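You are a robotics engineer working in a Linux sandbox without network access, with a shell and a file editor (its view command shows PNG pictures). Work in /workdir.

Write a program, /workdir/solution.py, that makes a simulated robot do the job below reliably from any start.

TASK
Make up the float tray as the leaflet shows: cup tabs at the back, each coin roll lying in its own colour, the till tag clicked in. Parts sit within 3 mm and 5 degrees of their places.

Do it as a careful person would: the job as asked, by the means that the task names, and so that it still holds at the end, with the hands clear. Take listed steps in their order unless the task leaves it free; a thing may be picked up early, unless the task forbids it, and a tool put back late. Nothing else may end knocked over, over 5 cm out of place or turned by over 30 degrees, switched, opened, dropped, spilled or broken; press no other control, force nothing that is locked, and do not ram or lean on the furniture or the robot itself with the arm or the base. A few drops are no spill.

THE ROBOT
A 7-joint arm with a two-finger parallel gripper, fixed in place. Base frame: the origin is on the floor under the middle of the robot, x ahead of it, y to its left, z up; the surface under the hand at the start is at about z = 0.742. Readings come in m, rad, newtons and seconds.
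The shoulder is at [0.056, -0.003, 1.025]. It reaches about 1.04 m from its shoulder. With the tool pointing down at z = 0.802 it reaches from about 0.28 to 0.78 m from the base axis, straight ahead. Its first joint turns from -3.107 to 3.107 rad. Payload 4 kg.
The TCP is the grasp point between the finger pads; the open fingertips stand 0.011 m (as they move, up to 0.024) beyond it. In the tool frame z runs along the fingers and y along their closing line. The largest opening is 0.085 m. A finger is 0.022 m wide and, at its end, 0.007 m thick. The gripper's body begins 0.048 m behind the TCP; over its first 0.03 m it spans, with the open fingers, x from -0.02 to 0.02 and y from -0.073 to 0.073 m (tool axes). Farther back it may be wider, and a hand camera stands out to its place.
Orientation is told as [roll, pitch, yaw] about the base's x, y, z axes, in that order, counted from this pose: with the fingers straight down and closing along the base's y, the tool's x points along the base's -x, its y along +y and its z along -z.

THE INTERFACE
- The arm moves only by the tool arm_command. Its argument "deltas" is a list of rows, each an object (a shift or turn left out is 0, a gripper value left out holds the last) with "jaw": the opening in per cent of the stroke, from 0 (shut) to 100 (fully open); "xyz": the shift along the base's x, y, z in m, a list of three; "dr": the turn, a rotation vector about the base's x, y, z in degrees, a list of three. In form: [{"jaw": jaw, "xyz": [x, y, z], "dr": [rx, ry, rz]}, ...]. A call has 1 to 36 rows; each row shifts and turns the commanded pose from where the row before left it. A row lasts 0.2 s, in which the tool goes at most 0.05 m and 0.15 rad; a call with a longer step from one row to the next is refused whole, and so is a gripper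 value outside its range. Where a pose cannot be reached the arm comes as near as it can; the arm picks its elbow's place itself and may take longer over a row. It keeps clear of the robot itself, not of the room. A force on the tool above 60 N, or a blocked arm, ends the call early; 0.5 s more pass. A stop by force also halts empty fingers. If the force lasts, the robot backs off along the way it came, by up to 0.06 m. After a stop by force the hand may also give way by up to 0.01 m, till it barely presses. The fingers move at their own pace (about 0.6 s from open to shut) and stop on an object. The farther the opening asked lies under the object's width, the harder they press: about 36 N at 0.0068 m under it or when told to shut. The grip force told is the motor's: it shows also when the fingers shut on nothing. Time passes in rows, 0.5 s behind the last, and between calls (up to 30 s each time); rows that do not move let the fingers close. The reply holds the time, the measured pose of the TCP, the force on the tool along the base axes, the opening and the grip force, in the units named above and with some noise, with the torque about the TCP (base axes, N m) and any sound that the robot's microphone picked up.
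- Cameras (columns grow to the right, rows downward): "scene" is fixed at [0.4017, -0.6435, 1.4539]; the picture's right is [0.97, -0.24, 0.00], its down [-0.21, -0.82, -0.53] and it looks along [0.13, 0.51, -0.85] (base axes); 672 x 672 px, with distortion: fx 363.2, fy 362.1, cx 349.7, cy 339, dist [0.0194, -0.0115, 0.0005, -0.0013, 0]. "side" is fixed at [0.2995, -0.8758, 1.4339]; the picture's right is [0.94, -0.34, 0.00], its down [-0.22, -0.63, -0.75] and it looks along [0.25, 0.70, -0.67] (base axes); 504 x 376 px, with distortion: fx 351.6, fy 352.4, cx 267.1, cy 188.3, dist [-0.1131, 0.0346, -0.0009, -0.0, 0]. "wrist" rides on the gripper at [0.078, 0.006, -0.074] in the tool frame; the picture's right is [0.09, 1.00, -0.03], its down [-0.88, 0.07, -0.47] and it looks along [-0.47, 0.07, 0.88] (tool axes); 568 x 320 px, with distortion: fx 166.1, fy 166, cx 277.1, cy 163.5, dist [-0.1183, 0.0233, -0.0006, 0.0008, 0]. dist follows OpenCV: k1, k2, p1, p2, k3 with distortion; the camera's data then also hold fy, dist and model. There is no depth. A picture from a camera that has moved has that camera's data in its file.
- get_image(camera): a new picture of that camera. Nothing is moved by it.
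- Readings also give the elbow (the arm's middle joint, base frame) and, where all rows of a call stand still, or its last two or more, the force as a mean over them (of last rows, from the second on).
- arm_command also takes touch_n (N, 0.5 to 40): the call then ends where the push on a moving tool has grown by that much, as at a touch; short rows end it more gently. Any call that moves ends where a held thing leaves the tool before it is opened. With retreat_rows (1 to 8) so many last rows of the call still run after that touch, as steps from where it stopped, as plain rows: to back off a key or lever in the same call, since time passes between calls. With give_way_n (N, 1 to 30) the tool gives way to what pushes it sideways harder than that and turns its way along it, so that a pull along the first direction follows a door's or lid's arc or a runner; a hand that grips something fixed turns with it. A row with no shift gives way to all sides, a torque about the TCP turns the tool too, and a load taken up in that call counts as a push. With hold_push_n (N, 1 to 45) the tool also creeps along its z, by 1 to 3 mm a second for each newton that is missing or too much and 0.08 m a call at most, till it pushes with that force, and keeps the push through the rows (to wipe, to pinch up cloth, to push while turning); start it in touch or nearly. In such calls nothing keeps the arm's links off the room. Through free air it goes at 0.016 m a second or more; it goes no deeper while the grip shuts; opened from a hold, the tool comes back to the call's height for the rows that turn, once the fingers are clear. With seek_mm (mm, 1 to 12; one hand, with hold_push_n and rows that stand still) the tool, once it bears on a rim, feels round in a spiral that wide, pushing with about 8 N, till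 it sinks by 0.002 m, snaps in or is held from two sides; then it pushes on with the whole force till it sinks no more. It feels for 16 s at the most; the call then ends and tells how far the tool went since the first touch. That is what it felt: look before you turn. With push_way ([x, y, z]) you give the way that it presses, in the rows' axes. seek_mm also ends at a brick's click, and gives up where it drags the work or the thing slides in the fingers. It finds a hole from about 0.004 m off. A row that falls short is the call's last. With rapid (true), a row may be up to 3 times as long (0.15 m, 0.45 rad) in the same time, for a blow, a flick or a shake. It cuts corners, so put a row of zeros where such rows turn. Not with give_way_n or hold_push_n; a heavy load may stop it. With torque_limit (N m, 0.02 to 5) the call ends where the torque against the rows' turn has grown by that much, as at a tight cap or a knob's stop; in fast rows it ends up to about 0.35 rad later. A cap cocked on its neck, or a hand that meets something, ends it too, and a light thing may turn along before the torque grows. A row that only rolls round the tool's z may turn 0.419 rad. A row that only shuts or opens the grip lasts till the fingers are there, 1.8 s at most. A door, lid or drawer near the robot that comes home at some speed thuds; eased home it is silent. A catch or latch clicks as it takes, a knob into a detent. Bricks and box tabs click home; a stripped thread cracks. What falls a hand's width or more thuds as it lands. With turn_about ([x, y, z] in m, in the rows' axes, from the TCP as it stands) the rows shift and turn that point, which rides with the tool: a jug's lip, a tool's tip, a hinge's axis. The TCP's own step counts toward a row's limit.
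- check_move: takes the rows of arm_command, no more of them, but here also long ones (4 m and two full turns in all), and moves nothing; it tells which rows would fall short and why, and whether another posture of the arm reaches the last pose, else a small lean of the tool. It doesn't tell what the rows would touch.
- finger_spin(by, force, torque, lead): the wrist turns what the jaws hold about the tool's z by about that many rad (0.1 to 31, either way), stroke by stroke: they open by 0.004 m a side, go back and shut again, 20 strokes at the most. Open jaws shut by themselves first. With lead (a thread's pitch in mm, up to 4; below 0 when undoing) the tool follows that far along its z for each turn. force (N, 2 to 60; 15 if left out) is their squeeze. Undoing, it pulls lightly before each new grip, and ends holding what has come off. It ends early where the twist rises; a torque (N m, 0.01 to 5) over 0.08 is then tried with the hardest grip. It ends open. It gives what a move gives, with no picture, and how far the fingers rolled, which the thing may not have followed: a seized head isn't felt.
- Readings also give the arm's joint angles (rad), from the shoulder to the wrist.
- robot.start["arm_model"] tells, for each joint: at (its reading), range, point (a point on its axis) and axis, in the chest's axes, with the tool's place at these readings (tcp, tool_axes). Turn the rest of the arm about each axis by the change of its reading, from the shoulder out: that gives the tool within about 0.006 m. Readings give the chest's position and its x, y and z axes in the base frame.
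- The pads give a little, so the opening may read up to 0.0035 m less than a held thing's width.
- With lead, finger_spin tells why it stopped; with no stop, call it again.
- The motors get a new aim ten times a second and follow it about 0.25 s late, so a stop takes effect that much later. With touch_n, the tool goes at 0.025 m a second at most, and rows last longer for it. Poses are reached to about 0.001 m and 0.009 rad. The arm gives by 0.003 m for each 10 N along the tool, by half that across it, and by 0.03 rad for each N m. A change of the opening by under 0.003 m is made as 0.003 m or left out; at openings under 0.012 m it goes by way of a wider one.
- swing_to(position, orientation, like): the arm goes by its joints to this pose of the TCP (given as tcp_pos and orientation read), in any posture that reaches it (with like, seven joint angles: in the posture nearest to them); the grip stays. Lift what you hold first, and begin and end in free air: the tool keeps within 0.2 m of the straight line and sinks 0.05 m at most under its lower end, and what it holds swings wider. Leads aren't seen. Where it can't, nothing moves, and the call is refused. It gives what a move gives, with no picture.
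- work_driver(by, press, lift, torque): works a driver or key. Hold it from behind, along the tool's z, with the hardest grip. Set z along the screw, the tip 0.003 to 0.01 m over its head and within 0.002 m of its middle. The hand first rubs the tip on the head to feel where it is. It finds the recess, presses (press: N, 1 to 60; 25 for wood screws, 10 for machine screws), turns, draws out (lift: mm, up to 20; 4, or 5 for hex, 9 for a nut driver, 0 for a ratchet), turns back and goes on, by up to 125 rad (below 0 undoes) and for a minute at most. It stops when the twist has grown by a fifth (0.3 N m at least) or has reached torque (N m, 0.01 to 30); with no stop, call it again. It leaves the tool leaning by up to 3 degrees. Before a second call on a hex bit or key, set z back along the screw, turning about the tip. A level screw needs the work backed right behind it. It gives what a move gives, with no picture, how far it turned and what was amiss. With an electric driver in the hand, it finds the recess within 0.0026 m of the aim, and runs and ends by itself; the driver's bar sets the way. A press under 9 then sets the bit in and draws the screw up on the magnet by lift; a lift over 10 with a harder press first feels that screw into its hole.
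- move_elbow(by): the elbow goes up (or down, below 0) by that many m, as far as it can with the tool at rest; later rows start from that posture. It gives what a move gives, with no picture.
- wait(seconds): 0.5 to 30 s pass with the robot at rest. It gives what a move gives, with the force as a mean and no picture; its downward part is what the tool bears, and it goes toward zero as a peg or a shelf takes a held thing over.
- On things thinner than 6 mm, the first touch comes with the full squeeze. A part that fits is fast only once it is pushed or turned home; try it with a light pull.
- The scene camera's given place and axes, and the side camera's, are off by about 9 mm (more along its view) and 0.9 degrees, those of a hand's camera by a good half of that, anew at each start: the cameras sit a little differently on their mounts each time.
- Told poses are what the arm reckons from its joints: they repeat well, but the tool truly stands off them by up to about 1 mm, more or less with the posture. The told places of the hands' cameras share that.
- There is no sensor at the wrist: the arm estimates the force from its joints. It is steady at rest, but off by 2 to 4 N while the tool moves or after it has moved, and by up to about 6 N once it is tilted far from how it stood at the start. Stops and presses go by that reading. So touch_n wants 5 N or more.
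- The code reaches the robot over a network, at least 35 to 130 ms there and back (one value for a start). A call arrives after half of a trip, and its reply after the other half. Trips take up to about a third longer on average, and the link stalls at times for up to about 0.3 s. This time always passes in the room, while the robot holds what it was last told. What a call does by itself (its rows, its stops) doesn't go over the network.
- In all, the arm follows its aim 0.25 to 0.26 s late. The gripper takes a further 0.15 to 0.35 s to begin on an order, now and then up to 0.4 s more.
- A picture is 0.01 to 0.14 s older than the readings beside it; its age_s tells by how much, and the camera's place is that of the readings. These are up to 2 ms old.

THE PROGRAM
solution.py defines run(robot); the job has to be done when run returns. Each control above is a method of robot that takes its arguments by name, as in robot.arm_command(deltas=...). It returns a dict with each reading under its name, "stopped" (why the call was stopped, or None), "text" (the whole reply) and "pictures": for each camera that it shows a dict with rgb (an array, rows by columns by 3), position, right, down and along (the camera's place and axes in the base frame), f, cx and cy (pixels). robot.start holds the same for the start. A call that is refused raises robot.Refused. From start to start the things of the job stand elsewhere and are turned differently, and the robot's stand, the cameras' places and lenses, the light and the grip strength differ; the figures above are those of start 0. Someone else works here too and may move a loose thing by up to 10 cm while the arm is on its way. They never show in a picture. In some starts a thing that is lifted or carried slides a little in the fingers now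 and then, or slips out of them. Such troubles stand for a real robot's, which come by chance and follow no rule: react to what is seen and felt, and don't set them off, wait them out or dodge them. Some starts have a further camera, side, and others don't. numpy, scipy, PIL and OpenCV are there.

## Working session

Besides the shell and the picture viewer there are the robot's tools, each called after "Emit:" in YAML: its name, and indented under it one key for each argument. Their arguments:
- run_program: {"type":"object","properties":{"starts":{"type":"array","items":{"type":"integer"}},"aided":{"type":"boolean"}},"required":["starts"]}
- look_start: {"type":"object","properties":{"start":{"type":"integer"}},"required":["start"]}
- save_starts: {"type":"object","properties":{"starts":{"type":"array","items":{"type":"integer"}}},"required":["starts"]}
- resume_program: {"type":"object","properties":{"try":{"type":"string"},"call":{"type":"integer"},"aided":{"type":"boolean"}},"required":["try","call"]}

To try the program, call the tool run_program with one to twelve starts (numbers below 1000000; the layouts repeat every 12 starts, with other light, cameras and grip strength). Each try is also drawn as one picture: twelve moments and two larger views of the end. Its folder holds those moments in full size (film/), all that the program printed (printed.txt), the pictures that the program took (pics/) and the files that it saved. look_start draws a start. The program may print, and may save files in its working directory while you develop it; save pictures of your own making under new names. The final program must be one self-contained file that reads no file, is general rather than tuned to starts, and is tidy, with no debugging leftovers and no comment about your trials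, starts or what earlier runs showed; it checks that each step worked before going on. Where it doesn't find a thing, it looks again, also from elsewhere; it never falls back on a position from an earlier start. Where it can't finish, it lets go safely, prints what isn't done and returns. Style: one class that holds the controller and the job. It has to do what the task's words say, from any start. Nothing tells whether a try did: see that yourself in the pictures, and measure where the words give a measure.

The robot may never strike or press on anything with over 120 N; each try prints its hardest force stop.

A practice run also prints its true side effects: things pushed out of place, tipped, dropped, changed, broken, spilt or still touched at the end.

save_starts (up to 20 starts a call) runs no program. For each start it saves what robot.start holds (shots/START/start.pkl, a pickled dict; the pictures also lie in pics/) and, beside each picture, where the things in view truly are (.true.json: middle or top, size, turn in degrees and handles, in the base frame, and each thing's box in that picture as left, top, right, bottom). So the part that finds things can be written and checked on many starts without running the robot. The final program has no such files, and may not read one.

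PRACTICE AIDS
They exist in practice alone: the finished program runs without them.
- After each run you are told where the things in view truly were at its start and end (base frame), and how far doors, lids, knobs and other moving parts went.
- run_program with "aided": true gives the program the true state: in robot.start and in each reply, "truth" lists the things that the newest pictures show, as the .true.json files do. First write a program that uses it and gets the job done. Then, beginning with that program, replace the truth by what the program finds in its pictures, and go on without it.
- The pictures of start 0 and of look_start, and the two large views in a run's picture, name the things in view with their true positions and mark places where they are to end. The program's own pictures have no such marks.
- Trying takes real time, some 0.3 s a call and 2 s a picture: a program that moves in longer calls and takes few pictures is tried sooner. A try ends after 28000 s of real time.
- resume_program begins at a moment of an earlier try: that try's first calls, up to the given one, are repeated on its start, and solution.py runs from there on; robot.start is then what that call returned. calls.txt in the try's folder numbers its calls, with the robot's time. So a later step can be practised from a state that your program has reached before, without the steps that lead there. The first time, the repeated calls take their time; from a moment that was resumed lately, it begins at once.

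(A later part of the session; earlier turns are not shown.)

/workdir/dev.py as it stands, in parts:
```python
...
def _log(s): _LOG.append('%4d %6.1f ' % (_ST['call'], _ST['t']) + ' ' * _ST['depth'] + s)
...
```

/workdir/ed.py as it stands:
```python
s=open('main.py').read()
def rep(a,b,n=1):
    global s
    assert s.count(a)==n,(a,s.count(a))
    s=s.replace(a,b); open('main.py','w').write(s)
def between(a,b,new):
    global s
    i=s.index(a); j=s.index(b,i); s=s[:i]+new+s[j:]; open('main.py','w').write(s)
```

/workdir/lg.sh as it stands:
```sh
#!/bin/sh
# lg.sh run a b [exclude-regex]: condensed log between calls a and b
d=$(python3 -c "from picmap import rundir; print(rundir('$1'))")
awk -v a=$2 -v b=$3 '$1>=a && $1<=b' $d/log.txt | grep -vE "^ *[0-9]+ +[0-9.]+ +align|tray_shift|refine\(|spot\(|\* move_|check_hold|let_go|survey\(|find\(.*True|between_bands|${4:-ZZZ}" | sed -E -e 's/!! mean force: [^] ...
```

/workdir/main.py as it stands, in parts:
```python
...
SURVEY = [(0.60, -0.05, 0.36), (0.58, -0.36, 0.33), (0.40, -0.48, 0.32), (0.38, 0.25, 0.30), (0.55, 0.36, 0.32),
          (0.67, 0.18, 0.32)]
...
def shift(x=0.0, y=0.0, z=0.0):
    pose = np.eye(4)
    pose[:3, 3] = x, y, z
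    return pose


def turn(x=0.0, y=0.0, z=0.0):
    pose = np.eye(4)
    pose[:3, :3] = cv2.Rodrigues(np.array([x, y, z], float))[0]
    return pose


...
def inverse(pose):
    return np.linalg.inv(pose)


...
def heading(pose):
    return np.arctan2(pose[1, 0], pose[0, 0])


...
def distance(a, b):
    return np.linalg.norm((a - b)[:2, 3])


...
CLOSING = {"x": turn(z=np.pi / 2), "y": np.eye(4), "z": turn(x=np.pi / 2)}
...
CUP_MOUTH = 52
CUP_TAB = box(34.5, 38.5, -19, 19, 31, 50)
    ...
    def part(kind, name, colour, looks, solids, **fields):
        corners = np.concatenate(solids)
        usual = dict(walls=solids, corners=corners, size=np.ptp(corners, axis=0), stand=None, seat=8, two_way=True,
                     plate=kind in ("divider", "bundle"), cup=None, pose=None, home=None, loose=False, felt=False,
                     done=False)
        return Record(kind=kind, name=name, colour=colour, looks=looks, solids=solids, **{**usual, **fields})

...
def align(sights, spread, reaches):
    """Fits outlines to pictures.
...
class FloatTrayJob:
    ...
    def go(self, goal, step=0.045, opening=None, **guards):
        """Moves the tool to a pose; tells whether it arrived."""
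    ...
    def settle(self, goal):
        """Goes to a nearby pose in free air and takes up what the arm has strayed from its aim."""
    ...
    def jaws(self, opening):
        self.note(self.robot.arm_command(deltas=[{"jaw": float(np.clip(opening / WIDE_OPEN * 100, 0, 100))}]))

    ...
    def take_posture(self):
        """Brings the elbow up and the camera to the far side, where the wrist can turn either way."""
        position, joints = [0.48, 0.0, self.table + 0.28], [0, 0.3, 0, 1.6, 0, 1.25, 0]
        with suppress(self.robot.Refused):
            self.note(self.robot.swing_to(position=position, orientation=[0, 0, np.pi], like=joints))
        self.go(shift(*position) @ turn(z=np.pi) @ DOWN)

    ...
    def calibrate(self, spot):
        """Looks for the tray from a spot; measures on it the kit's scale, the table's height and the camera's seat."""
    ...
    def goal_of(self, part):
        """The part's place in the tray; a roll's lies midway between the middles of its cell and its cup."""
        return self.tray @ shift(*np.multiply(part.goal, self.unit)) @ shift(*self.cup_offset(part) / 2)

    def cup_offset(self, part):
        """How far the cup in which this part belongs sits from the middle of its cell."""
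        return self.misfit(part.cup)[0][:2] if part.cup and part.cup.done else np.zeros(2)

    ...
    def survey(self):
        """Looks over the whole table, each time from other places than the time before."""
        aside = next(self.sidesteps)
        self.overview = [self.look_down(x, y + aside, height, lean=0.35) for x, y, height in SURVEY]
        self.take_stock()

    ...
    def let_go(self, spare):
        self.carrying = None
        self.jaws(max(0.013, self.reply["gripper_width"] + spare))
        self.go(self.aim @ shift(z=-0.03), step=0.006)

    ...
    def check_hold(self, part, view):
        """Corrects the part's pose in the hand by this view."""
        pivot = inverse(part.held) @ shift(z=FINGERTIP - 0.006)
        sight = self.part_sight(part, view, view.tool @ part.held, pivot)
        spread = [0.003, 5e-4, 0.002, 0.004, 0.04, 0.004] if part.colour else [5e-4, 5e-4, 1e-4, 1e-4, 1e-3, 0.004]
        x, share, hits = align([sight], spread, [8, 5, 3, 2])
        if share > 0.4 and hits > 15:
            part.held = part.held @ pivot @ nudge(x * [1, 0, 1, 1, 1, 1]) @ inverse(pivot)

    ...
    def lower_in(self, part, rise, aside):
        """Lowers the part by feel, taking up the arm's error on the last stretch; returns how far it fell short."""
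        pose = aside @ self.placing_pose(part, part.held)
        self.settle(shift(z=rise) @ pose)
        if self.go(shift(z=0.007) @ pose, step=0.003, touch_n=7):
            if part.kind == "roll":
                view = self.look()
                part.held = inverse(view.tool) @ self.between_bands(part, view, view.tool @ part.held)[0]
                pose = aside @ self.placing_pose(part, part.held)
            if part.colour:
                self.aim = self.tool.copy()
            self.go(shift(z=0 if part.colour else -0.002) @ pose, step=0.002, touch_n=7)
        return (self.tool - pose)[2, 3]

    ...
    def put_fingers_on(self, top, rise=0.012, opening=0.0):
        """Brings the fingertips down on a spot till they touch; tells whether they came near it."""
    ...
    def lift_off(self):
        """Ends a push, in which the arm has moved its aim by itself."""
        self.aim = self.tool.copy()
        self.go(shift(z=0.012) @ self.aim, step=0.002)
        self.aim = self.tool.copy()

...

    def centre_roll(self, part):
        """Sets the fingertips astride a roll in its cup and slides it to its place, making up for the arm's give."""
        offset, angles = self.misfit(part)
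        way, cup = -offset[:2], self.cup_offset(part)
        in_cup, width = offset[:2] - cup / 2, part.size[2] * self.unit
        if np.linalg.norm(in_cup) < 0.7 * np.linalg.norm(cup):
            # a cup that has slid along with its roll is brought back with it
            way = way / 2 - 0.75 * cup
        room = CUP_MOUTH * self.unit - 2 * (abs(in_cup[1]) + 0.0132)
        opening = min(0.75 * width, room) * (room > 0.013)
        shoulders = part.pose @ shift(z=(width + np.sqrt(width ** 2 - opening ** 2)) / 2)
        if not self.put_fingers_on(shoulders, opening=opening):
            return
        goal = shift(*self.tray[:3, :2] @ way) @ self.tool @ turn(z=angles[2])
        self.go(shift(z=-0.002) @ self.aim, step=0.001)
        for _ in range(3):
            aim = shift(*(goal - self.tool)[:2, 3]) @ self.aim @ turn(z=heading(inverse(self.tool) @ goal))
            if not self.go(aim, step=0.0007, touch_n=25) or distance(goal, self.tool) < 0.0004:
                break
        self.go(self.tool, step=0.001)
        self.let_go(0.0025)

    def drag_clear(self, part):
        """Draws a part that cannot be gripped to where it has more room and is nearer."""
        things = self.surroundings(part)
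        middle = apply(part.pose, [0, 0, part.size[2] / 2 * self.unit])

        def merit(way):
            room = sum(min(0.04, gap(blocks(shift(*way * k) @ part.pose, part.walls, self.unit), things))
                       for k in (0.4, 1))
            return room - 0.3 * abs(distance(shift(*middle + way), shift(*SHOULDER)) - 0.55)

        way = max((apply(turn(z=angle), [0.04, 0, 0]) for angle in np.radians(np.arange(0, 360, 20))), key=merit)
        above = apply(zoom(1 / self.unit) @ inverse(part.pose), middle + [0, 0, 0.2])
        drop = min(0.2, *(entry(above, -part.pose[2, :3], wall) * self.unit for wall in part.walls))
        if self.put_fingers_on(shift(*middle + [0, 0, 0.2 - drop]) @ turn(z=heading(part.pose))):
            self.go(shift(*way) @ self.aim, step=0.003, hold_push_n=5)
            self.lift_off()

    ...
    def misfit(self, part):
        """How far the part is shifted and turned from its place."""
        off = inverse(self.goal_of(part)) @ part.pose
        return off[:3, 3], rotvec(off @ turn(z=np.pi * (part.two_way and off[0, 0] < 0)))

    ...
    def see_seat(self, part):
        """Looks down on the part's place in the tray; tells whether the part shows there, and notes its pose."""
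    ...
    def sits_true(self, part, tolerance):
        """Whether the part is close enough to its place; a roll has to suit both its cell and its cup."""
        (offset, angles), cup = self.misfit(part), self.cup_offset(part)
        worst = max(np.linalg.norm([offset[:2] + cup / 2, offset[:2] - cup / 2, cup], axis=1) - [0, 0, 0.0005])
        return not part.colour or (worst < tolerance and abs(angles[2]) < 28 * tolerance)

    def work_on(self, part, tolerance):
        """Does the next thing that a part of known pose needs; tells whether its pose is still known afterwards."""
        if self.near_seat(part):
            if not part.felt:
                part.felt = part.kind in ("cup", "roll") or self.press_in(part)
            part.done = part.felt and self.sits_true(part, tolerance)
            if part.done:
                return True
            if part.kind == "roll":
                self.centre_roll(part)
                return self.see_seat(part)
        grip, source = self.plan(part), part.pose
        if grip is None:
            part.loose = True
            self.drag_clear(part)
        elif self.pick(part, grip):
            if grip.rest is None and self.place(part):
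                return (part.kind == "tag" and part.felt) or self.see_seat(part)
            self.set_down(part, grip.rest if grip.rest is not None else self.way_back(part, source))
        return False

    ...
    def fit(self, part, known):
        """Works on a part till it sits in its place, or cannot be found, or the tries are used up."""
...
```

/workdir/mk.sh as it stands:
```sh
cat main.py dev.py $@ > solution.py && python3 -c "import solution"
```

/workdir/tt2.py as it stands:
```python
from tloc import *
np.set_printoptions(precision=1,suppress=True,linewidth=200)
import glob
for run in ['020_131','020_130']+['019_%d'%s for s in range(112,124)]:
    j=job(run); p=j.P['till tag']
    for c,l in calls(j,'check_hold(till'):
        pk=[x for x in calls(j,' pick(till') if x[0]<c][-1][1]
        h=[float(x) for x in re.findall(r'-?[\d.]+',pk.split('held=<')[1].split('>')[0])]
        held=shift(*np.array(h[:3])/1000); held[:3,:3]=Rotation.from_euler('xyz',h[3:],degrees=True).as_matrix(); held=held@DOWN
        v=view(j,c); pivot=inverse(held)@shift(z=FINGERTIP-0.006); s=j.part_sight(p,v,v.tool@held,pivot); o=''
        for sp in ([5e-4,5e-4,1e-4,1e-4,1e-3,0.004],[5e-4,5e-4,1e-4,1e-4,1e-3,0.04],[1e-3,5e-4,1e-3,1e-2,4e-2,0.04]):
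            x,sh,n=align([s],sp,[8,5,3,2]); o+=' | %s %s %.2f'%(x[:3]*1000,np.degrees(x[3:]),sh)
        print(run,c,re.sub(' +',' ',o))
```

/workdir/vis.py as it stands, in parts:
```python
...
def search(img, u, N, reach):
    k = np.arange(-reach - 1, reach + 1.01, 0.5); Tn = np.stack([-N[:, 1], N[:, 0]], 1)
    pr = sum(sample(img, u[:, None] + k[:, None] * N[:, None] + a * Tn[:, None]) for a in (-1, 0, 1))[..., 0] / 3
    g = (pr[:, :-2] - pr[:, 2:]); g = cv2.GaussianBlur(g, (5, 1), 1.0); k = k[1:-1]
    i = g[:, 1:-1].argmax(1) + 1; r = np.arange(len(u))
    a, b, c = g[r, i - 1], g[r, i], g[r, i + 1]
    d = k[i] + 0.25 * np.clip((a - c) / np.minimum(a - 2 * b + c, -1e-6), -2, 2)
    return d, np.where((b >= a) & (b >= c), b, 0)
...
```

```bash
cd /workdir && W=150 ./lg.sh 020_130 710 840 "\* arm_c \[15\]|\* arm_c \[\]|follow_tray|work_on" | head -50
```

```text
710 set_down(till tag <499.5 339.5 738.5|0 0 -82.3>) -> None 
722 recognise(till tag v713.. <499.3 339.3 738.5|0.1 -0.2 -82.3>) -> [<500.1 340.5 738.5|0 0 92.5> 0.04411] 
732 recognise(till tag v724.. <500.1 340.5 738.5|0 0 92.5>) -> [<500.8 340.8 738.5|0 0 94.0> 0.04881] 
732 locate(till tag <499.3 339.3 738.5|0.1 -0.2 -82.3> [[-0.18 None] [0.04411 <500.1 340.5 738.5|0 0 92.5>] [0.04881 <500.8 340.8 738.5|0 0 94.0>]]) -
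754 recognise(till tag v746.. <463.4 82.6 744.3|0 0 0.3>) -> [<595.9 -21.5 777.9|-2.3 -6.6 87.1> -0.243] 
764 recognise(till tag v756.. <595.9 -21.5 777.9|-2.3 -6.6 87.1>) -> [<544.1 -38.4 794.5|81.6 -0.3 -95.5> -0.1127] 
764 locate(till tag <463.4 82.6 744.3|0 0 0.3> [[-0.18 None] [0.04411 <500.1 340.5 738.5|0 0 92.5>] [0.04881 <500.8 340.8 738.5|0 0 94.0>] [-0.243 <59
774 recognise(till tag v766.. <721.2 -254.2 746.9|0 0 13.3>) -> [<803.6 -134.9 742.7|85.8 90 0.0> -0.2885] 
784 recognise(till tag v776.. <803.6 -134.9 742.7|85.8 90 0.0>) -> [<805.6 -81.7 742.7|-79.4 90 0.0> -0.1058] 
784 locate(till tag <721.2 -254.2 746.9|0 0 13.3> [[-0.18 None] [0.04411 <500.1 340.5 738.5|0 0 92.5>] [0.04881 <500.8 340.8 738.5|0 0 94.0>] [-0.243 
795 recognise(till tag v786.. <349.3 339.3 738.5|0.1 -0.2 -82.3>) -> [<502.5 341.5 738.5|0 0 -86.9> -0.07208] 
805 recognise(till tag v797.. <502.5 341.5 738.5|0 0 -86.9>) -> [<500.2 341.0 738.5|0 0 -85.1> 0.1548] 
805 locate(till tag <349.3 339.3 738.5|0.1 -0.2 -82.3> [[-0.18 None] [0.04411 <500.1 340.5 738.5|0 0 92.5>] [0.04881 <500.8 340.8 738.5|0 0 94.0>] [-0
805 plan(till tag) -> {entry=<0 0 58.8|0 0 0.0> final=<0 0 58.8|0 0 0.0> opening=0.05101 shut=0 effort=0 rest=None} 
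810 * arm_c [7] p=[0.5007, 0.3408, 0.797] F=[0.5, 0.7, 1.9] w=0.0512 g=0 
812 pick(till tag) -> True 
818 * arm_c [7] p=[0.4636, 0.0823, 0.8161] F=[0.1, 0.2, -0.7] w=0.038 g=45.8 TOUCH
818 lower_in(till tag 0.02745 <0 0 0.0|0 0 0.0>) -> 0.01329 
823 spot_tray(v823) -> [<560.2 23.8 738.5|0 0 0.0> 0.00106] 
823 refind_tray() -> None 
827 * arm_c [7] p=[0.4641, 0.0827, 0.8161] F=[0.7, 0.7, 0.3] w=0.038 g=45.3 TOUCH
827 lower_in(till tag 0.02745 <0 0 0.0|0 0 0.0>) -> 0.01329 
831 * arm_c [7] p=[0.464, 0.0828, 0.8096] F=[-0.4, -0.4, 2.0] w=0.038 g=45.6 
832 * arm_c [7] p=[0.464, 0.0826, 0.8023] F=[-0.8, -0.5, 3.2] w=0.038 g=45.5 !! heard: snap
832 lower_in(till tag 0.02745 <1.5 0 0.0|0 0 0.0>) -> -0.0005089 
833 * arm_c [12 [0 0 -1]] p=[0.464, 0.0826, 0.8023] F=[-3.1, -0.8, 12.1] w=0.038 g=45.6 
834 * arm_c [2 [0 0 -1]] p=[0.464, 0.0826, 0.8023] F=[-0.9, -0.2, 2.9] w=0.038 g=45.4 
834 press_home(till tag) -> None 
836 place(till tag) -> True 
836 fit(till tag False) -> None 
836 fit(till tag False) -> None 
839 see_seat(purple roll) -> True 
839 fit(purple roll True) -> None 
```

```bash
cd /workdir && cp main.py main_v5.py && python3 - <<'E'
from ed import *
between('    def centre_roll(self, part):','    def drag_clear(self, part):','''    def astride(self, part):
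        """Where the fingertips go astride a cup's tab or onto a roll's shoulders, and their opening there."""
        if part.kind == "cup":
            return part.pose @ shift(*CUP_TAB.mean(0) * self.unit) @ CLOSING["x"], 0.016
        aside, width = self.misfit(part)[0][1] - self.cup_offset(part)[1] / 2, part.size[2] * self.unit
        opening = np.clip(CUP_MOUTH * self.unit - 2 * (abs(aside) + 0.0132), 0, 0.75 * width)
        return part.pose @ shift(z=(width + np.sqrt(width ** 2 - opening ** 2)) / 2), opening

    def centre(self, part):
        """Slides a roll, or a cup that holds one, to its place without lifting it, making up for the arm's give."""
        spot, opening = self.astride(part)
        if not self.put_fingers_on(spot, opening=opening):
            return
        place, (offset, angles) = self.goal_of(part), self.misfit(part)
        goal = place @ turn(z=-angles[2]) @ shift(*-offset[:2]) @ inverse(place) @ self.tool
        if part.kind == "cup":
            self.jaws(0)
        else:
            self.go(shift(z=-0.002) @ self.aim, step=0.001)
        for _ in range(3):
            aim = shift(*(goal - self.tool)[:2, 3]) @ self.aim @ turn(z=heading(inverse(self.tool) @ goal))
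            if not self.go(aim, step=0.0007, touch_n=25) or distance(goal, self.tool) < 0.0004:
                break
        self.go(self.tool, step=0.001)
        if opening < 0.012:
            # fingers that part on a roll's crest would roll it back
            self.lift_off()
        self.let_go(0.0025)

''')
rep('''        worst = max(np.linalg.norm([offset[:2] + cup / 2, offset[:2] - cup / 2, cup], axis=1) - [0, 0, 0.0005])
''','''        worst = np.linalg.norm([offset[:2] + cup / 2, offset[:2] - cup / 2], axis=1).max()
''')
rep('''            part.done = part.felt and self.sits_true(part, tolerance)
            if part.done:
                return True
            if part.kind == "roll":
                self.centre_roll(part)
''','''            cup_true = not part.cup or self.sits_true(part.cup, tolerance + 0.0004)
            part.done = part.felt and cup_true and self.sits_true(part, tolerance)
            if part.done:
                return True
            if part.kind == "roll":
                self.centre(part if cup_true else part.cup)
''')
rep('''        spread = [0.003, 5e-4, 0.002, 0.004, 0.04, 0.004] if part.colour else [5e-4, 5e-4, 1e-4, 1e-4, 1e-3, 0.004]
        x, share, hits = align([sight], spread, [8, 5, 3, 2])
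''','''        spreads = {"divider": [5e-4, 5e-4, 1e-4, 1e-4, 1e-3, 0.004], "tag": [0.001, 5e-4, 0.001, 1e-4, 0.01, 0.015]}
        x, share, hits = align([sight], spreads.get(part.kind, [0.003, 5e-4, 0.002, 0.004, 0.04, 0.004]), [8, 5, 3, 2])
''')
rep('''        self.settle(shift(z=rise) @ pose)
        if self.go(shift(z=0.007) @ pose, step=0.003, touch_n=7):
''','''        self.settle(shift(z=rise) @ pose)
        if self.go(shift(z=0.007) @ pose, step=0.003, touch_n=12 if part.kind == "tag" else 7):
''')
E
grep -n "def drag_clear" main.py; sed -i 's/\[5e-4,5e-4,1e-4,1e-4,1e-3,0.04\],\[1e-3,5e-4,1e-3,1e-2,4e-2,0.04\]/[0.001, 5e-4, 0.001, 1e-4, 0.01, 0.015]/' tt2.py; python3 tt2.py | sed -n '1p;9,30p'; awk 'length>120{print FILENAME": "FNR}' main.py; for d in runs/019_* runs/020_*; do grep -cE "lower_in\(till" $d/log.txt; done | tr '\n' ' '
```

```text
1469:    def drag_clear(self, part):
020_131 779  | [-0.7 0.2 -0. ] [ 0. -0. -0.] 0.58 | [-0.7 0.2 -0.4] [ 0. -0.1 -0.5] 0.64
020_131 910  | [-1.2 0.2 -0. ] [-0. -0. -0.] 0.81 | [-1. 0.2 -0.5] [ 0. -0.1 -0.3] 0.81
020_130 816  | [-0.2 -0.1 -0. ] [ 0. -0. 0.] 0.11 | [-1.3 0. -1.1] [ 0. -0.1 -0.2] 1.00
020_130 820  | [-0.3 -0. -0. ] [-0. -0. 0.] 0.11 | [-1.3 0. -1.1] [ 0. -0. -0.1] 0.86
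020_130 829  | [-0.4 -0.1 -0. ] [ 0. -0. 0.] 0.11 | [-1.3 -0. -1.1] [ 0. -0.1 -0.1] 0.86
019_112 690  | [0.8 0.1 0. ] [-0. 0. -0.] 0.91 | [0.4 0. 0.7] [ 0. -0. -0.1] 0.85
019_113 702  | [-0.6 -0.1 -0. ] [ 0. 0. -0.] 0.72 | [-0.5 0.1 -0.3] [-0. 0. -0.] 0.70
019_114 653  | [-0.4 0. -0. ] [-0. -0. 0.] 1.00 | [-0.3 0. -0.2] [-0. -0. 0.2] 0.91
019_115 637  | [-0.5 -0. -0. ] [ 0. 0. -0.] 0.96 | [-0.4 -0. -0.4] [ 0. 0.1 -0.1] 0.89
019_116 704  | [0.2 0. 0. ] [-0. -0. 0.] 0.56 | [ 0.1 -0.2 0.5] [ 0. -0.2 0.1] 0.84
019_117 724  | [-0.1 0.1 -0. ] [-0. 0. 0.] 0.85 | [-0.1 0.1 -0. ] [-0. 0.1 0.3] 0.91
019_118 617  | [0.6 0.1 0. ] [-0. -0. 0.] 0.86 | [0.4 0.1 0.5] [-0. -0.1 0.1] 0.77
019_119 581  | [0.2 0.1 0. ] [-0. -0. -0.] 0.87 | [ 0.1 -0. 0.2] [-0. -0. 0.] 0.84
019_120 598  | [-0.9 -0.2 -0. ] [-0. -0. 0.] 0.68 | [-0.7 -0.2 -0.5] [0. 0. 0.] 0.72
019_121 719  | [-0.8 0. -0. ] [ 0. -0. -0.] 0.76 | [-0.8 -0. -0.2] [ 0. -0.2 -0.3] 0.81
019_122 668  | [-0.4 0.1 -0. ] [ 0. -0. -0.] 0.74 | [-0.4 0. -0.2] [ 0. -0. -0.1] 0.70
019_123 662  | [-0.8 -0.1 -0. ] [ 0. -0. -0.] 0.57 | [-1. 0.1 -0.6] [-0. -0.1 0.1] 0.83
1 1 1 1 1 1 1 1 1 1 1 1 1 1 1 1 1 1 0 3 9 1 
```

```bash
cd /workdir && python3 - <<'E'
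from ed import *
rep("1e-4, 0.01, 0.015]}","1e-4, 0.01, 0.025]}")
E
cat > ex6.py <<'E'

_CAP=1000
def _experiment(job):
    job.take_posture()
    any(job.calibrate(s) for s in SURVEY)
    rng = np.random.default_rng(int(job.unit * 1e9))
    job.survey()
    cups, rolls = job.parts[7:13], job.parts[13:19]
    for p in [job.parts[0], job.parts[3]] + cups: job.fit(p, False)
    job.survey()
    def show(tag, r):
        c = job.cup_offset(r); _log('EXP %s %s roll %s cup %s yaw %.1f %.1f' % (tag, r.colour, np.round((job.misfit(r)[0][:2] + c / 2) * 1000, 1), np.round(c * 1000, 1), np.degrees(job.misfit(r)[1][2]), np.degrees(job.misfit(r.cup)[1][2])))
    centre = job.centre
    def logged(p):
        show('do-' + p.kind, p if p.cup else rolls[[c.colour for c in cups].index(p.colour)]); centre(p)
    job.centre = logged
    for r in rolls:
        job.fit(r, False)
        if not r.done: continue
        for p, d in ((r.cup, rng.choice([-2.2, 0, 2.2], 2, replace=False)), (r, [0, rng.choice([-1, 1]) * rng.uniform(4, 8)])):
            if rng.random() < 0.25: continue
            g = p.goal; job.see_seat(r); p.goal = (g[0] + d[0], g[1] + d[1], g[2])
            if p is r:
                ast = job.astride; job.astride = lambda q: (q.pose @ shift(z=q.size[2] * job.unit), 0.0); p.goal = (g[0], g[1] + 1.6 * d[1], g[2])
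            centre(p); p.goal = g
            if p is r: job.astride = ast
            r.done = False; job.fit(r, job.see_seat(r)); show('end', r)
    job.survey(); job.fit(job.parts[-1], False)
E
sh mk.sh ex6.py
```

```text
(no output)
```

Emit:
run_program:
  starts: [128,121,123,132]
  aided: true

```text
start 128: the program ran to its end; ended at 1357 s after 786 calls; force stops 0; side effects: none; picture: runs/021_start128/film.png
truly, at the start (base frame, m): float tray middle [0.579, -0.014, 0.761], turned -88.0 degrees; two pound coin cup middle [0.372, 0.089, 0.763], turned -109.0 degrees; two pound coin roll middle [0.714, 0.377, 0.761], turned 90.0 degrees; one pound coin cup middle [0.39, 0.351, 0.763], turned -52.0 degrees; one pound coin roll middle [0.714, 0.267, 0.758], turned -90.0 degrees; fifty pence coin cup middle [0.574, 0.197, 0.763], turned 117.0 degrees; fifty pence coin roll middle [0.713, 0.43, 0.76], turned -90.0 degrees; twenty pence coin cup middle [0.367, 0.191, 0.763], turned -68.0 degrees; twenty pence coin roll middle [0.714, 0.322, 0.757], turned 90.0 degrees; ten pence coin cup middle [0.613, 0.304, 0.763], turned 97.0 degrees; ten pence coin roll middle [0.713, 0.484, 0.759], turned -90.0 degrees; two pence coin cup middle [0.602, 0.443, 0.763], turned -85.0 degrees; two pence coin roll middle [0.714, 0.213, 0.759], turned -90.0 degrees; five pound note bundle middle [0.455, -0.35, 0.777], turned -1.0 degrees; ten pound note bundle middle [0.457, -0.22, 0.779], turned -1.0 degrees; twenty pound note bundle middle [0.454, -0.415, 0.781], turned -1.0 degrees
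truly, at the end (base frame, m): float tray middle [0.579, -0.015, 0.761], turned -88.0 degrees; two pound coin cup middle [0.621, 0.097, 0.768], turned -89.0 degrees; two pound coin roll middle [0.621, 0.098, 0.761], turned 92.0 degrees; one pound coin cup middle [0.624, 0.039, 0.768], turned -89.0 degrees; one pound coin roll middle [0.623, 0.037, 0.759], turned -89.0 degrees; fifty pence coin cup middle [0.624, -0.018, 0.768], turned -88.0 degrees; fifty pence coin roll middle [0.625, -0.017, 0.761], turned -88.0 degrees; twenty pence coin cup middle [0.545, 0.095, 0.768], turned -89.0 degrees; twenty pence coin roll middle [0.546, 0.095, 0.758], turned 91.0 degrees; ten pence coin cup middle [0.547, 0.037, 0.768], turned -89.0 degrees; ten pence coin roll middle [0.546, 0.037, 0.759], turned -89.0 degrees; two pence coin cup middle [0.548, -0.022, 0.768], turned -88.0 degrees; two pence coin roll middle [0.547, -0.02, 0.76], turned -88.0 degrees; five pound note bundle middle [0.587, -0.06, 0.774], turned 2.0 degrees; ten pound note bundle middle [0.457, -0.22, 0.779], turned -1.0 degrees; twenty pound note bundle middle [0.453, -0.414, 0.781], turned -1.0 degrees

start 121: the program ran to its end; ended at 1323 s after 797 calls; force stops 0; side effects: none; picture: runs/021_start121/film.png
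truly, at the start (base frame, m): float tray middle [0.527, -0.038, 0.757], turned -100.0 degrees; two pound coin cup middle [0.368, 0.407, 0.759], turned -80.0 degrees; two pound coin roll middle [0.69, 0.385, 0.757], turned 91.0 degrees; one pound coin cup middle [0.588, 0.156, 0.759], turned 91.0 degrees; one pound coin roll middle [0.7, 0.143, 0.755], turned -89.0 degrees; fifty pence coin cup middle [0.457, 0.176, 0.759], turned 112.0 degrees; fifty pence coin roll middle [0.691, 0.288, 0.757], turned 91.0 degrees; twenty pence coin cup middle [0.363, 0.301, 0.759], turned 91.0 degrees; twenty pence coin roll middle [0.692, 0.239, 0.754], turned 91.0 degrees; ten pence coin cup middle [0.56, 0.324, 0.759], turned -92.0 degrees; ten pence coin roll middle [0.691, 0.336, 0.755], turned 91.0 degrees; two pence coin cup middle [0.592, 0.412, 0.759], turned 96.0 degrees; two pence coin roll middle [0.693, 0.192, 0.756], turned 91.0 degrees; five pound note bundle middle [0.506, -0.364, 0.775], turned -9.0 degrees; ten pound note bundle middle [0.528, -0.228, 0.777], turned -9.0 degrees; twenty pound note bundle middle [0.495, -0.432, 0.779], turned -9.0 degrees
truly, at the end (base frame, m): float tray middle [0.527, -0.038, 0.757], turned -100.0 degrees; two pound coin cup middle [0.594, 0.07, 0.764], turned -100.0 degrees; two pound coin roll middle [0.594, 0.07, 0.758], turned 81.0 degrees; one pound coin cup middle [0.584, 0.01, 0.764], turned -99.0 degrees; one pound coin roll middle [0.583, 0.011, 0.755], turned -99.0 degrees; fifty pence coin cup middle [0.575, -0.051, 0.764], turned -100.0 degrees; fifty pence coin roll middle [0.574, -0.05, 0.757], turned 80.0 degrees; twenty pence coin cup middle [0.513, 0.085, 0.764], turned -100.0 degrees; twenty pence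 coin roll middle [0.514, 0.085, 0.754], turned 81.0 degrees; ten pence coin cup middle [0.504, 0.025, 0.764], turned -100.0 degrees; ten pence coin roll middle [0.504, 0.024, 0.756], turned 80.0 degrees; two pence coin cup middle [0.496, -0.037, 0.764], turned -100.0 degrees; two pence coin roll middle [0.495, -0.037, 0.756], turned 80.0 degrees; five pound note bundle middle [0.527, -0.086, 0.772], turned -10.0 degrees; ten pound note bundle middle [0.528, -0.228, 0.777], turned -9.0 degrees; twenty pound note bundle middle [0.495, -0.432, 0.779], turned -9.0 degrees

start 123: the program ran to its end; ended at 1622 s after 940 calls; force stops 0; side effects: none; picture: runs/021_start123/film.png
truly, at the start (base frame, m): float tray middle [0.566, 0.005, 0.774], turned -86.0 degrees; two pound coin cup middle [0.68, 0.433, 0.776], turned 65.0 degrees; two pound coin roll middle [0.714, 0.243, 0.774], turned -83.0 degrees; one pound coin cup middle [0.45, 0.307, 0.776], turned 104.0 degrees; one pound coin roll middle [0.73, 0.104, 0.77], turned -83.0 degrees; fifty pence coin cup middle [0.587, 0.313, 0.776], turned 77.0 degrees; fifty pence coin roll middle [0.703, 0.336, 0.773], turned -83.0 degrees; twenty pence coin cup middle [0.394, 0.396, 0.776], turned -111.0 degrees; twenty pence coin roll middle [0.719, 0.197, 0.769], turned -84.0 degrees; ten pence coin cup middle [0.613, 0.221, 0.776], turned -85.0 degrees; ten pence coin roll middle [0.708, 0.29, 0.771], turned -83.0 degrees; two pence coin cup middle [0.485, 0.226, 0.776], turned 107.0 degrees; two pence coin roll middle [0.724, 0.15, 0.772], turned -83.0 degrees; five pound note bundle middle [0.474, -0.365, 0.793], turned 0.0 degrees; ten pound note bundle middle [0.474, -0.215, 0.795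], turned 0.0 degrees; twenty pound note bundle middle [0.474, -0.44, 0.797], turned 0.0 degrees
truly, at the end (base frame, m): float tray middle [0.566, 0.005, 0.774], turned -86.0 degrees; two pound coin cup middle [0.609, 0.138, 0.782], turned -86.0 degrees; two pound coin roll middle [0.608, 0.137, 0.774], turned -85.0 degrees; one pound coin cup middle [0.614, 0.071, 0.782], turned -86.0 degrees; one pound coin roll middle [0.612, 0.071, 0.772], turned -86.0 degrees; fifty pence coin cup middle [0.619, 0.004, 0.782], turned -86.0 degrees; fifty pence coin roll middle [0.619, 0.003, 0.773], turned -86.0 degrees; twenty pence coin cup middle [0.521, 0.132, 0.782], turned -86.0 degrees; twenty pence coin roll middle [0.52, 0.13, 0.771], turned -86.0 degrees; ten pence coin cup middle [0.527, 0.065, 0.782], turned -86.0 degrees; ten pence coin roll middle [0.527, 0.063, 0.772], turned -86.0 degrees; two pence coin cup middle [0.529, -0.004, 0.782], turned -86.0 degrees; two pence coin roll middle [0.529, -0.003, 0.773], turned -86.0 degrees; five pound note bundle middle [0.578, -0.046, 0.79], turned 4.0 degrees; ten pound note bundle middle [0.474, -0.215, 0.795], turned 0.0 degrees; twenty pound note bundle middle [0.474, -0.44, 0.797], turned 0.0 degrees

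start 132: the program ran to its end; ended at 1413 s after 824 calls; force stops 0; side effects: none; picture: runs/021_start132/film.png
truly, at the start (base frame, m): float tray middle [0.55, -0.121, 0.765], turned -111.0 degrees; two pound coin cup middle [0.704, 0.3, 0.767], turned 92.0 degrees; two pound coin roll middle [0.774, 0.026, 0.765], turned -100.0 degrees; one pound coin cup middle [0.485, 0.114, 0.767], turned -83.0 degrees; one pound coin roll middle [0.765, -0.021, 0.762], turned -100.0 degrees; fifty pence coin cup middle [0.677, 0.089, 0.767], turned 86.0 degrees; fifty pence coin roll middle [0.805, 0.215, 0.764], turned 80.0 degrees; twenty pence coin cup middle [0.691, 0.171, 0.767], turned -91.0 degrees; twenty pence coin roll middle [0.781, 0.074, 0.761], turned 80.0 degrees; ten pence coin cup middle [0.47, 0.209, 0.767], turned -71.0 degrees; ten pence coin roll middle [0.797, 0.168, 0.762], turned -100.0 degrees; two pence coin cup middle [0.531, 0.343, 0.767], turned -113.0 degrees; two pence coin roll middle [0.79, 0.12, 0.763], turned -100.0 degrees; five pound note bundle middle [0.425, -0.487, 0.783], turned -11.0 degrees; ten pound note bundle middle [0.452, -0.346, 0.785], turned -11.0 degrees; twenty pound note bundle middle [0.412, -0.557, 0.787], turned -11.0 degrees
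truly, at the end (base frame, m): float tray middle [0.55, -0.121, 0.765], turned -111.0 degrees; two pound coin cup middle [0.641, -0.026, 0.773], turned -112.0 degrees; two pound coin roll middle [0.64, -0.024, 0.766], turned -112.0 degrees; one pound coin cup middle [0.619, -0.083, 0.773], turned -112.0 degrees; one pound coin roll middle [0.619, -0.083, 0.763], turned -111.0 degrees; fifty pence coin cup middle [0.595, -0.144, 0.773], turned -112.0 degrees; fifty pence coin roll middle [0.594, -0.143, 0.765], turned 68.0 degrees; twenty pence coin cup middle [0.564, 0.006, 0.773], turned -111.0 degrees; twenty pence coin roll middle [0.564, 0.004, 0.762], turned 68.0 degrees; ten pence coin cup middle [0.539, -0.052, 0.773], turned -112.0 degrees; ten pence coin roll middle [0.539, -0.053, 0.764], turned -112.0 degrees; two pence coin cup middle [0.515, -0.112, 0.773], turned -112.0 degrees; two pence coin roll middle [0.515, -0.113, 0.764], turned -112.0 degrees; five pound note bundle middle [0.538, -0.172, 0.78], turned -22.0 degrees; ten pound note bundle middle [0.452, -0.346, 0.785], turned -11.0 degrees; twenty pound note bundle middle [0.412, -0.558, 0.787], turned -11.0 degrees
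```

```bash
cd /workdir; python3 - <<'E'
import re,glob
for d in sorted(glob.glob('runs/021_*')):
    out=''
    for l in open(d+'/log.txt'):
        m=re.search(r'EXP (\S+) (\w+) roll \[(.*?)\] cup \[(.*?)\]',l)
        if m:
            f=lambda s:','.join('%.1f'%float(x) for x in s.split())
            out+=' %s(%s)'%('C',f(m[4])) if m[1]=='do-cup' else ' R(%s|%s)'%(f(m[3]),f(m[4])) if m[1]=='do-roll' else ' => %s %s|%s\n'%(m[2][:3],f(m[3]),f(m[4]))
        if 'lower_in(till' in l or 'snap' in l or 'Error' in l: out+=' '.join(l.split())[:60]+' ~'+l[-20:]
    print(d,'\n'+out)
E
```

```text
runs/021_start121 
 R(0.7,-1.9|0.7,-0.2) C(2.1,-0.6) => pur 1.0,0.5|1.2,-0.3
 R(-0.0,3.4|0.5,-0.8) => pur 0.3,-0.3|1.0,-0.7
 C(2.0,-0.3) R(0.8,1.3|0.1,-0.4) => red -0.1,0.8|0.5,-0.4
 R(0.0,-3.3|0.1,-0.5) => red -0.2,0.8|0.4,-0.3
 R(1.5,1.6|0.5,0.8) R(1.5,-0.7|1.1,-1.1) => yel 0.9,0.5|1.8,-0.5
 R(1.1,3.1|1.7,-0.3) => yel 0.8,0.6|1.4,-0.3
 C(1.2,-1.7) R(-0.0,0.1|-1.5,0.2) R(-1.5,1.4|-1.8,0.7) => gre -0.6,0.9|-1.2,0.8
 R(0.3,2.5|0.1,-0.0) R(-0.1,4.5|0.0,0.7) => blu 0.1,0.0|-0.0,0.3
 R(0.6,2.5|-1.1,0.6) R(2.2,0.6|1.2,0.5) R(-1.1,1.4|1.4,0.4) => ora 1.2,0.7|1.3,0.8
789 1311.2 lower_in(till tag 0.02529 <0.0 0.0 0.0|0.0 0.0 0. ~0.0>) -> 0.0004591 
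790 1313.3 * arm_c [12 [0 0 -1]] p=[0.4547, 0.0317, 0.7949]  ~1.06] / heard: snap

runs/021_start123 
 R(1.9,-1.1|0.2,-1.2) => pur -0.1,-0.7|0.6,-1.4
 C(1.1,-1.8) R(0.9,-2.9|1.0,-0.2) => pur 0.2,0.4|0.9,0.6
 R(1.7,-5.4|0.0,-1.5) C(0.5,-2.3) => red -0.1,0.8|0.8,1.0
 R(2.8,1.0|0.2,0.2) R(-1.4,-1.4|0.5,-0.6) C(1.8,-0.6) => yel 0.8,0.3|0.4,0.8
 R(0.2,-5.0|0.7,0.2) R(1.0,-1.8|1.1,1.0) => yel 0.7,0.6|0.6,1.5
 R(0.9,-2.6|0.5,-0.8) R(-0.3,4.9|0.4,-1.3) C(1.4,-1.7) C(1.1,-1.9) => gre 0.0,1.4|0.4,0.5
 R(0.9,1.2|0.2,-1.1) R(-2.8,1.0|0.1,-0.8) => blu -0.1,-0.2|-1.5,0.3
 R(-0.9,-2.9|-1.1,0.3) R(0.3,-0.4|-1.3,0.4) C(-1.5,1.5) R(2.3,-0.5|1.5,-0.0) => blu 1.2,-0.3|1.1,-0.0
 R(2.8,0.6|1.2,1.0) R(1.1,2.5|0.6,1.3) R(-0.8,-2.1|1.6,-0.2) C(2.0,0.2) R(-1.3,0.7|-1.7,0.8) R(-1.9,-0.7|-1.4,0.4) R(-1.5,1.3|-1.4,0.2) => ora -0.8,0.3|-1.5,0.2
931 1609.3 * arm_c [12] p=[0.472, 0.0591, 0.8248] F=[-1.5, - ~50.0 !! heard: snap
932 1610.6 lower_in(till tag 0.02779 <0.0 0.0 0.0|0.0 0.0 0. ~ 0.0>) -> 0.009623 

runs/021_start128 
 R(0.7,5.1|0.2,0.3) => pur -0.4,1.4|-0.2,0.3
 R(-0.0,2.7|0.3,0.9) R(1.2,-0.3|0.2,1.0) R(1.3,-1.0|1.0,-0.2) => red 0.5,-0.1|0.7,-0.4
 R(1.2,-3.9|0.8,-0.2) R(-0.7,0.2|1.0,-0.5) => red 1.1,-0.2|0.9,-0.4
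 C(1.6,1.1) R(-1.6,-1.1|0.2,-0.5) => yel 0.3,1.2|-0.2,0.8
 R(0.3,5.6|-0.1,-0.5) C(1.9,0.6) => gre 0.4,0.2|-0.3,0.8
 R(-1.5,-0.5|-0.0,0.0) R(0.7,-3.7|0.2,-0.0) => blu -0.2,0.3|0.2,0.2
 R(-0.3,-0.4|-0.1,1.2) R(-1.9,-1.7|-1.6,-0.2) C(-1.5,1.5) => ora -0.5,0.7|-1.1,-0.5
 R(-1.3,-3.2|-1.0,-0.5) => ora -0.6,0.6|-1.0,-0.4
776 1340.9 lower_in(till tag 0.02401 <0.0 0.0 0.0|0.0 0.0 0. ~0.0>) -> 0.0009899 
779 1347.5 * arm_c [42 [0 0 -1]] p=[0.5004, 0.0351, 0.8] F=[ ~0.26] / heard: snap

runs/021_start132 
 C(0.7,-1.9) R(2.6,-2.8|0.5,-0.9) R(1.1,-2.1|0.5,-1.3) => pur 0.4,-1.4|0.9,-1.6
 R(0.4,3.5|0.5,-0.8) => pur -0.0,-0.5|0.6,-1.7
 R(0.7,-1.4|0.4,-1.2) R(-0.8,-0.6|0.8,-1.2) R(0.9,-2.1|-0.1,-1.8) => red 1.0,0.5|0.7,0.7
 R(-2.9,-0.8|-1.3,0.5) R(-2.0,-0.2|-1.2,0.6) => yel 0.3,-0.2|0.6,1.0
 R(0.8,-3.0|0.9,0.5) C(-1.2,1.8) R(0.7,-2.4|0.9,-0.6) => yel -0.4,-0.4|0.8,-0.3
 R(1.0,-0.6|-0.2,0.8) C(0.3,-2.0) => blu -0.8,-0.2|-1.0,0.9
 R(-0.0,-1.7|-0.5,-0.3) R(-1.6,1.0|-1.6,0.7) => ora -1.2,0.2|-1.5,1.1
814 1397.0 lower_in(till tag 0.02641 <0.0 0.0 0.0|0.0 0.0 0. ~0.0>) -> 0.0009541 
817 1403.5 * arm_c [42 [0 0 -1]] p=[0.4927, -0.0352, 0.8048] ~0.21] / heard: snap
```

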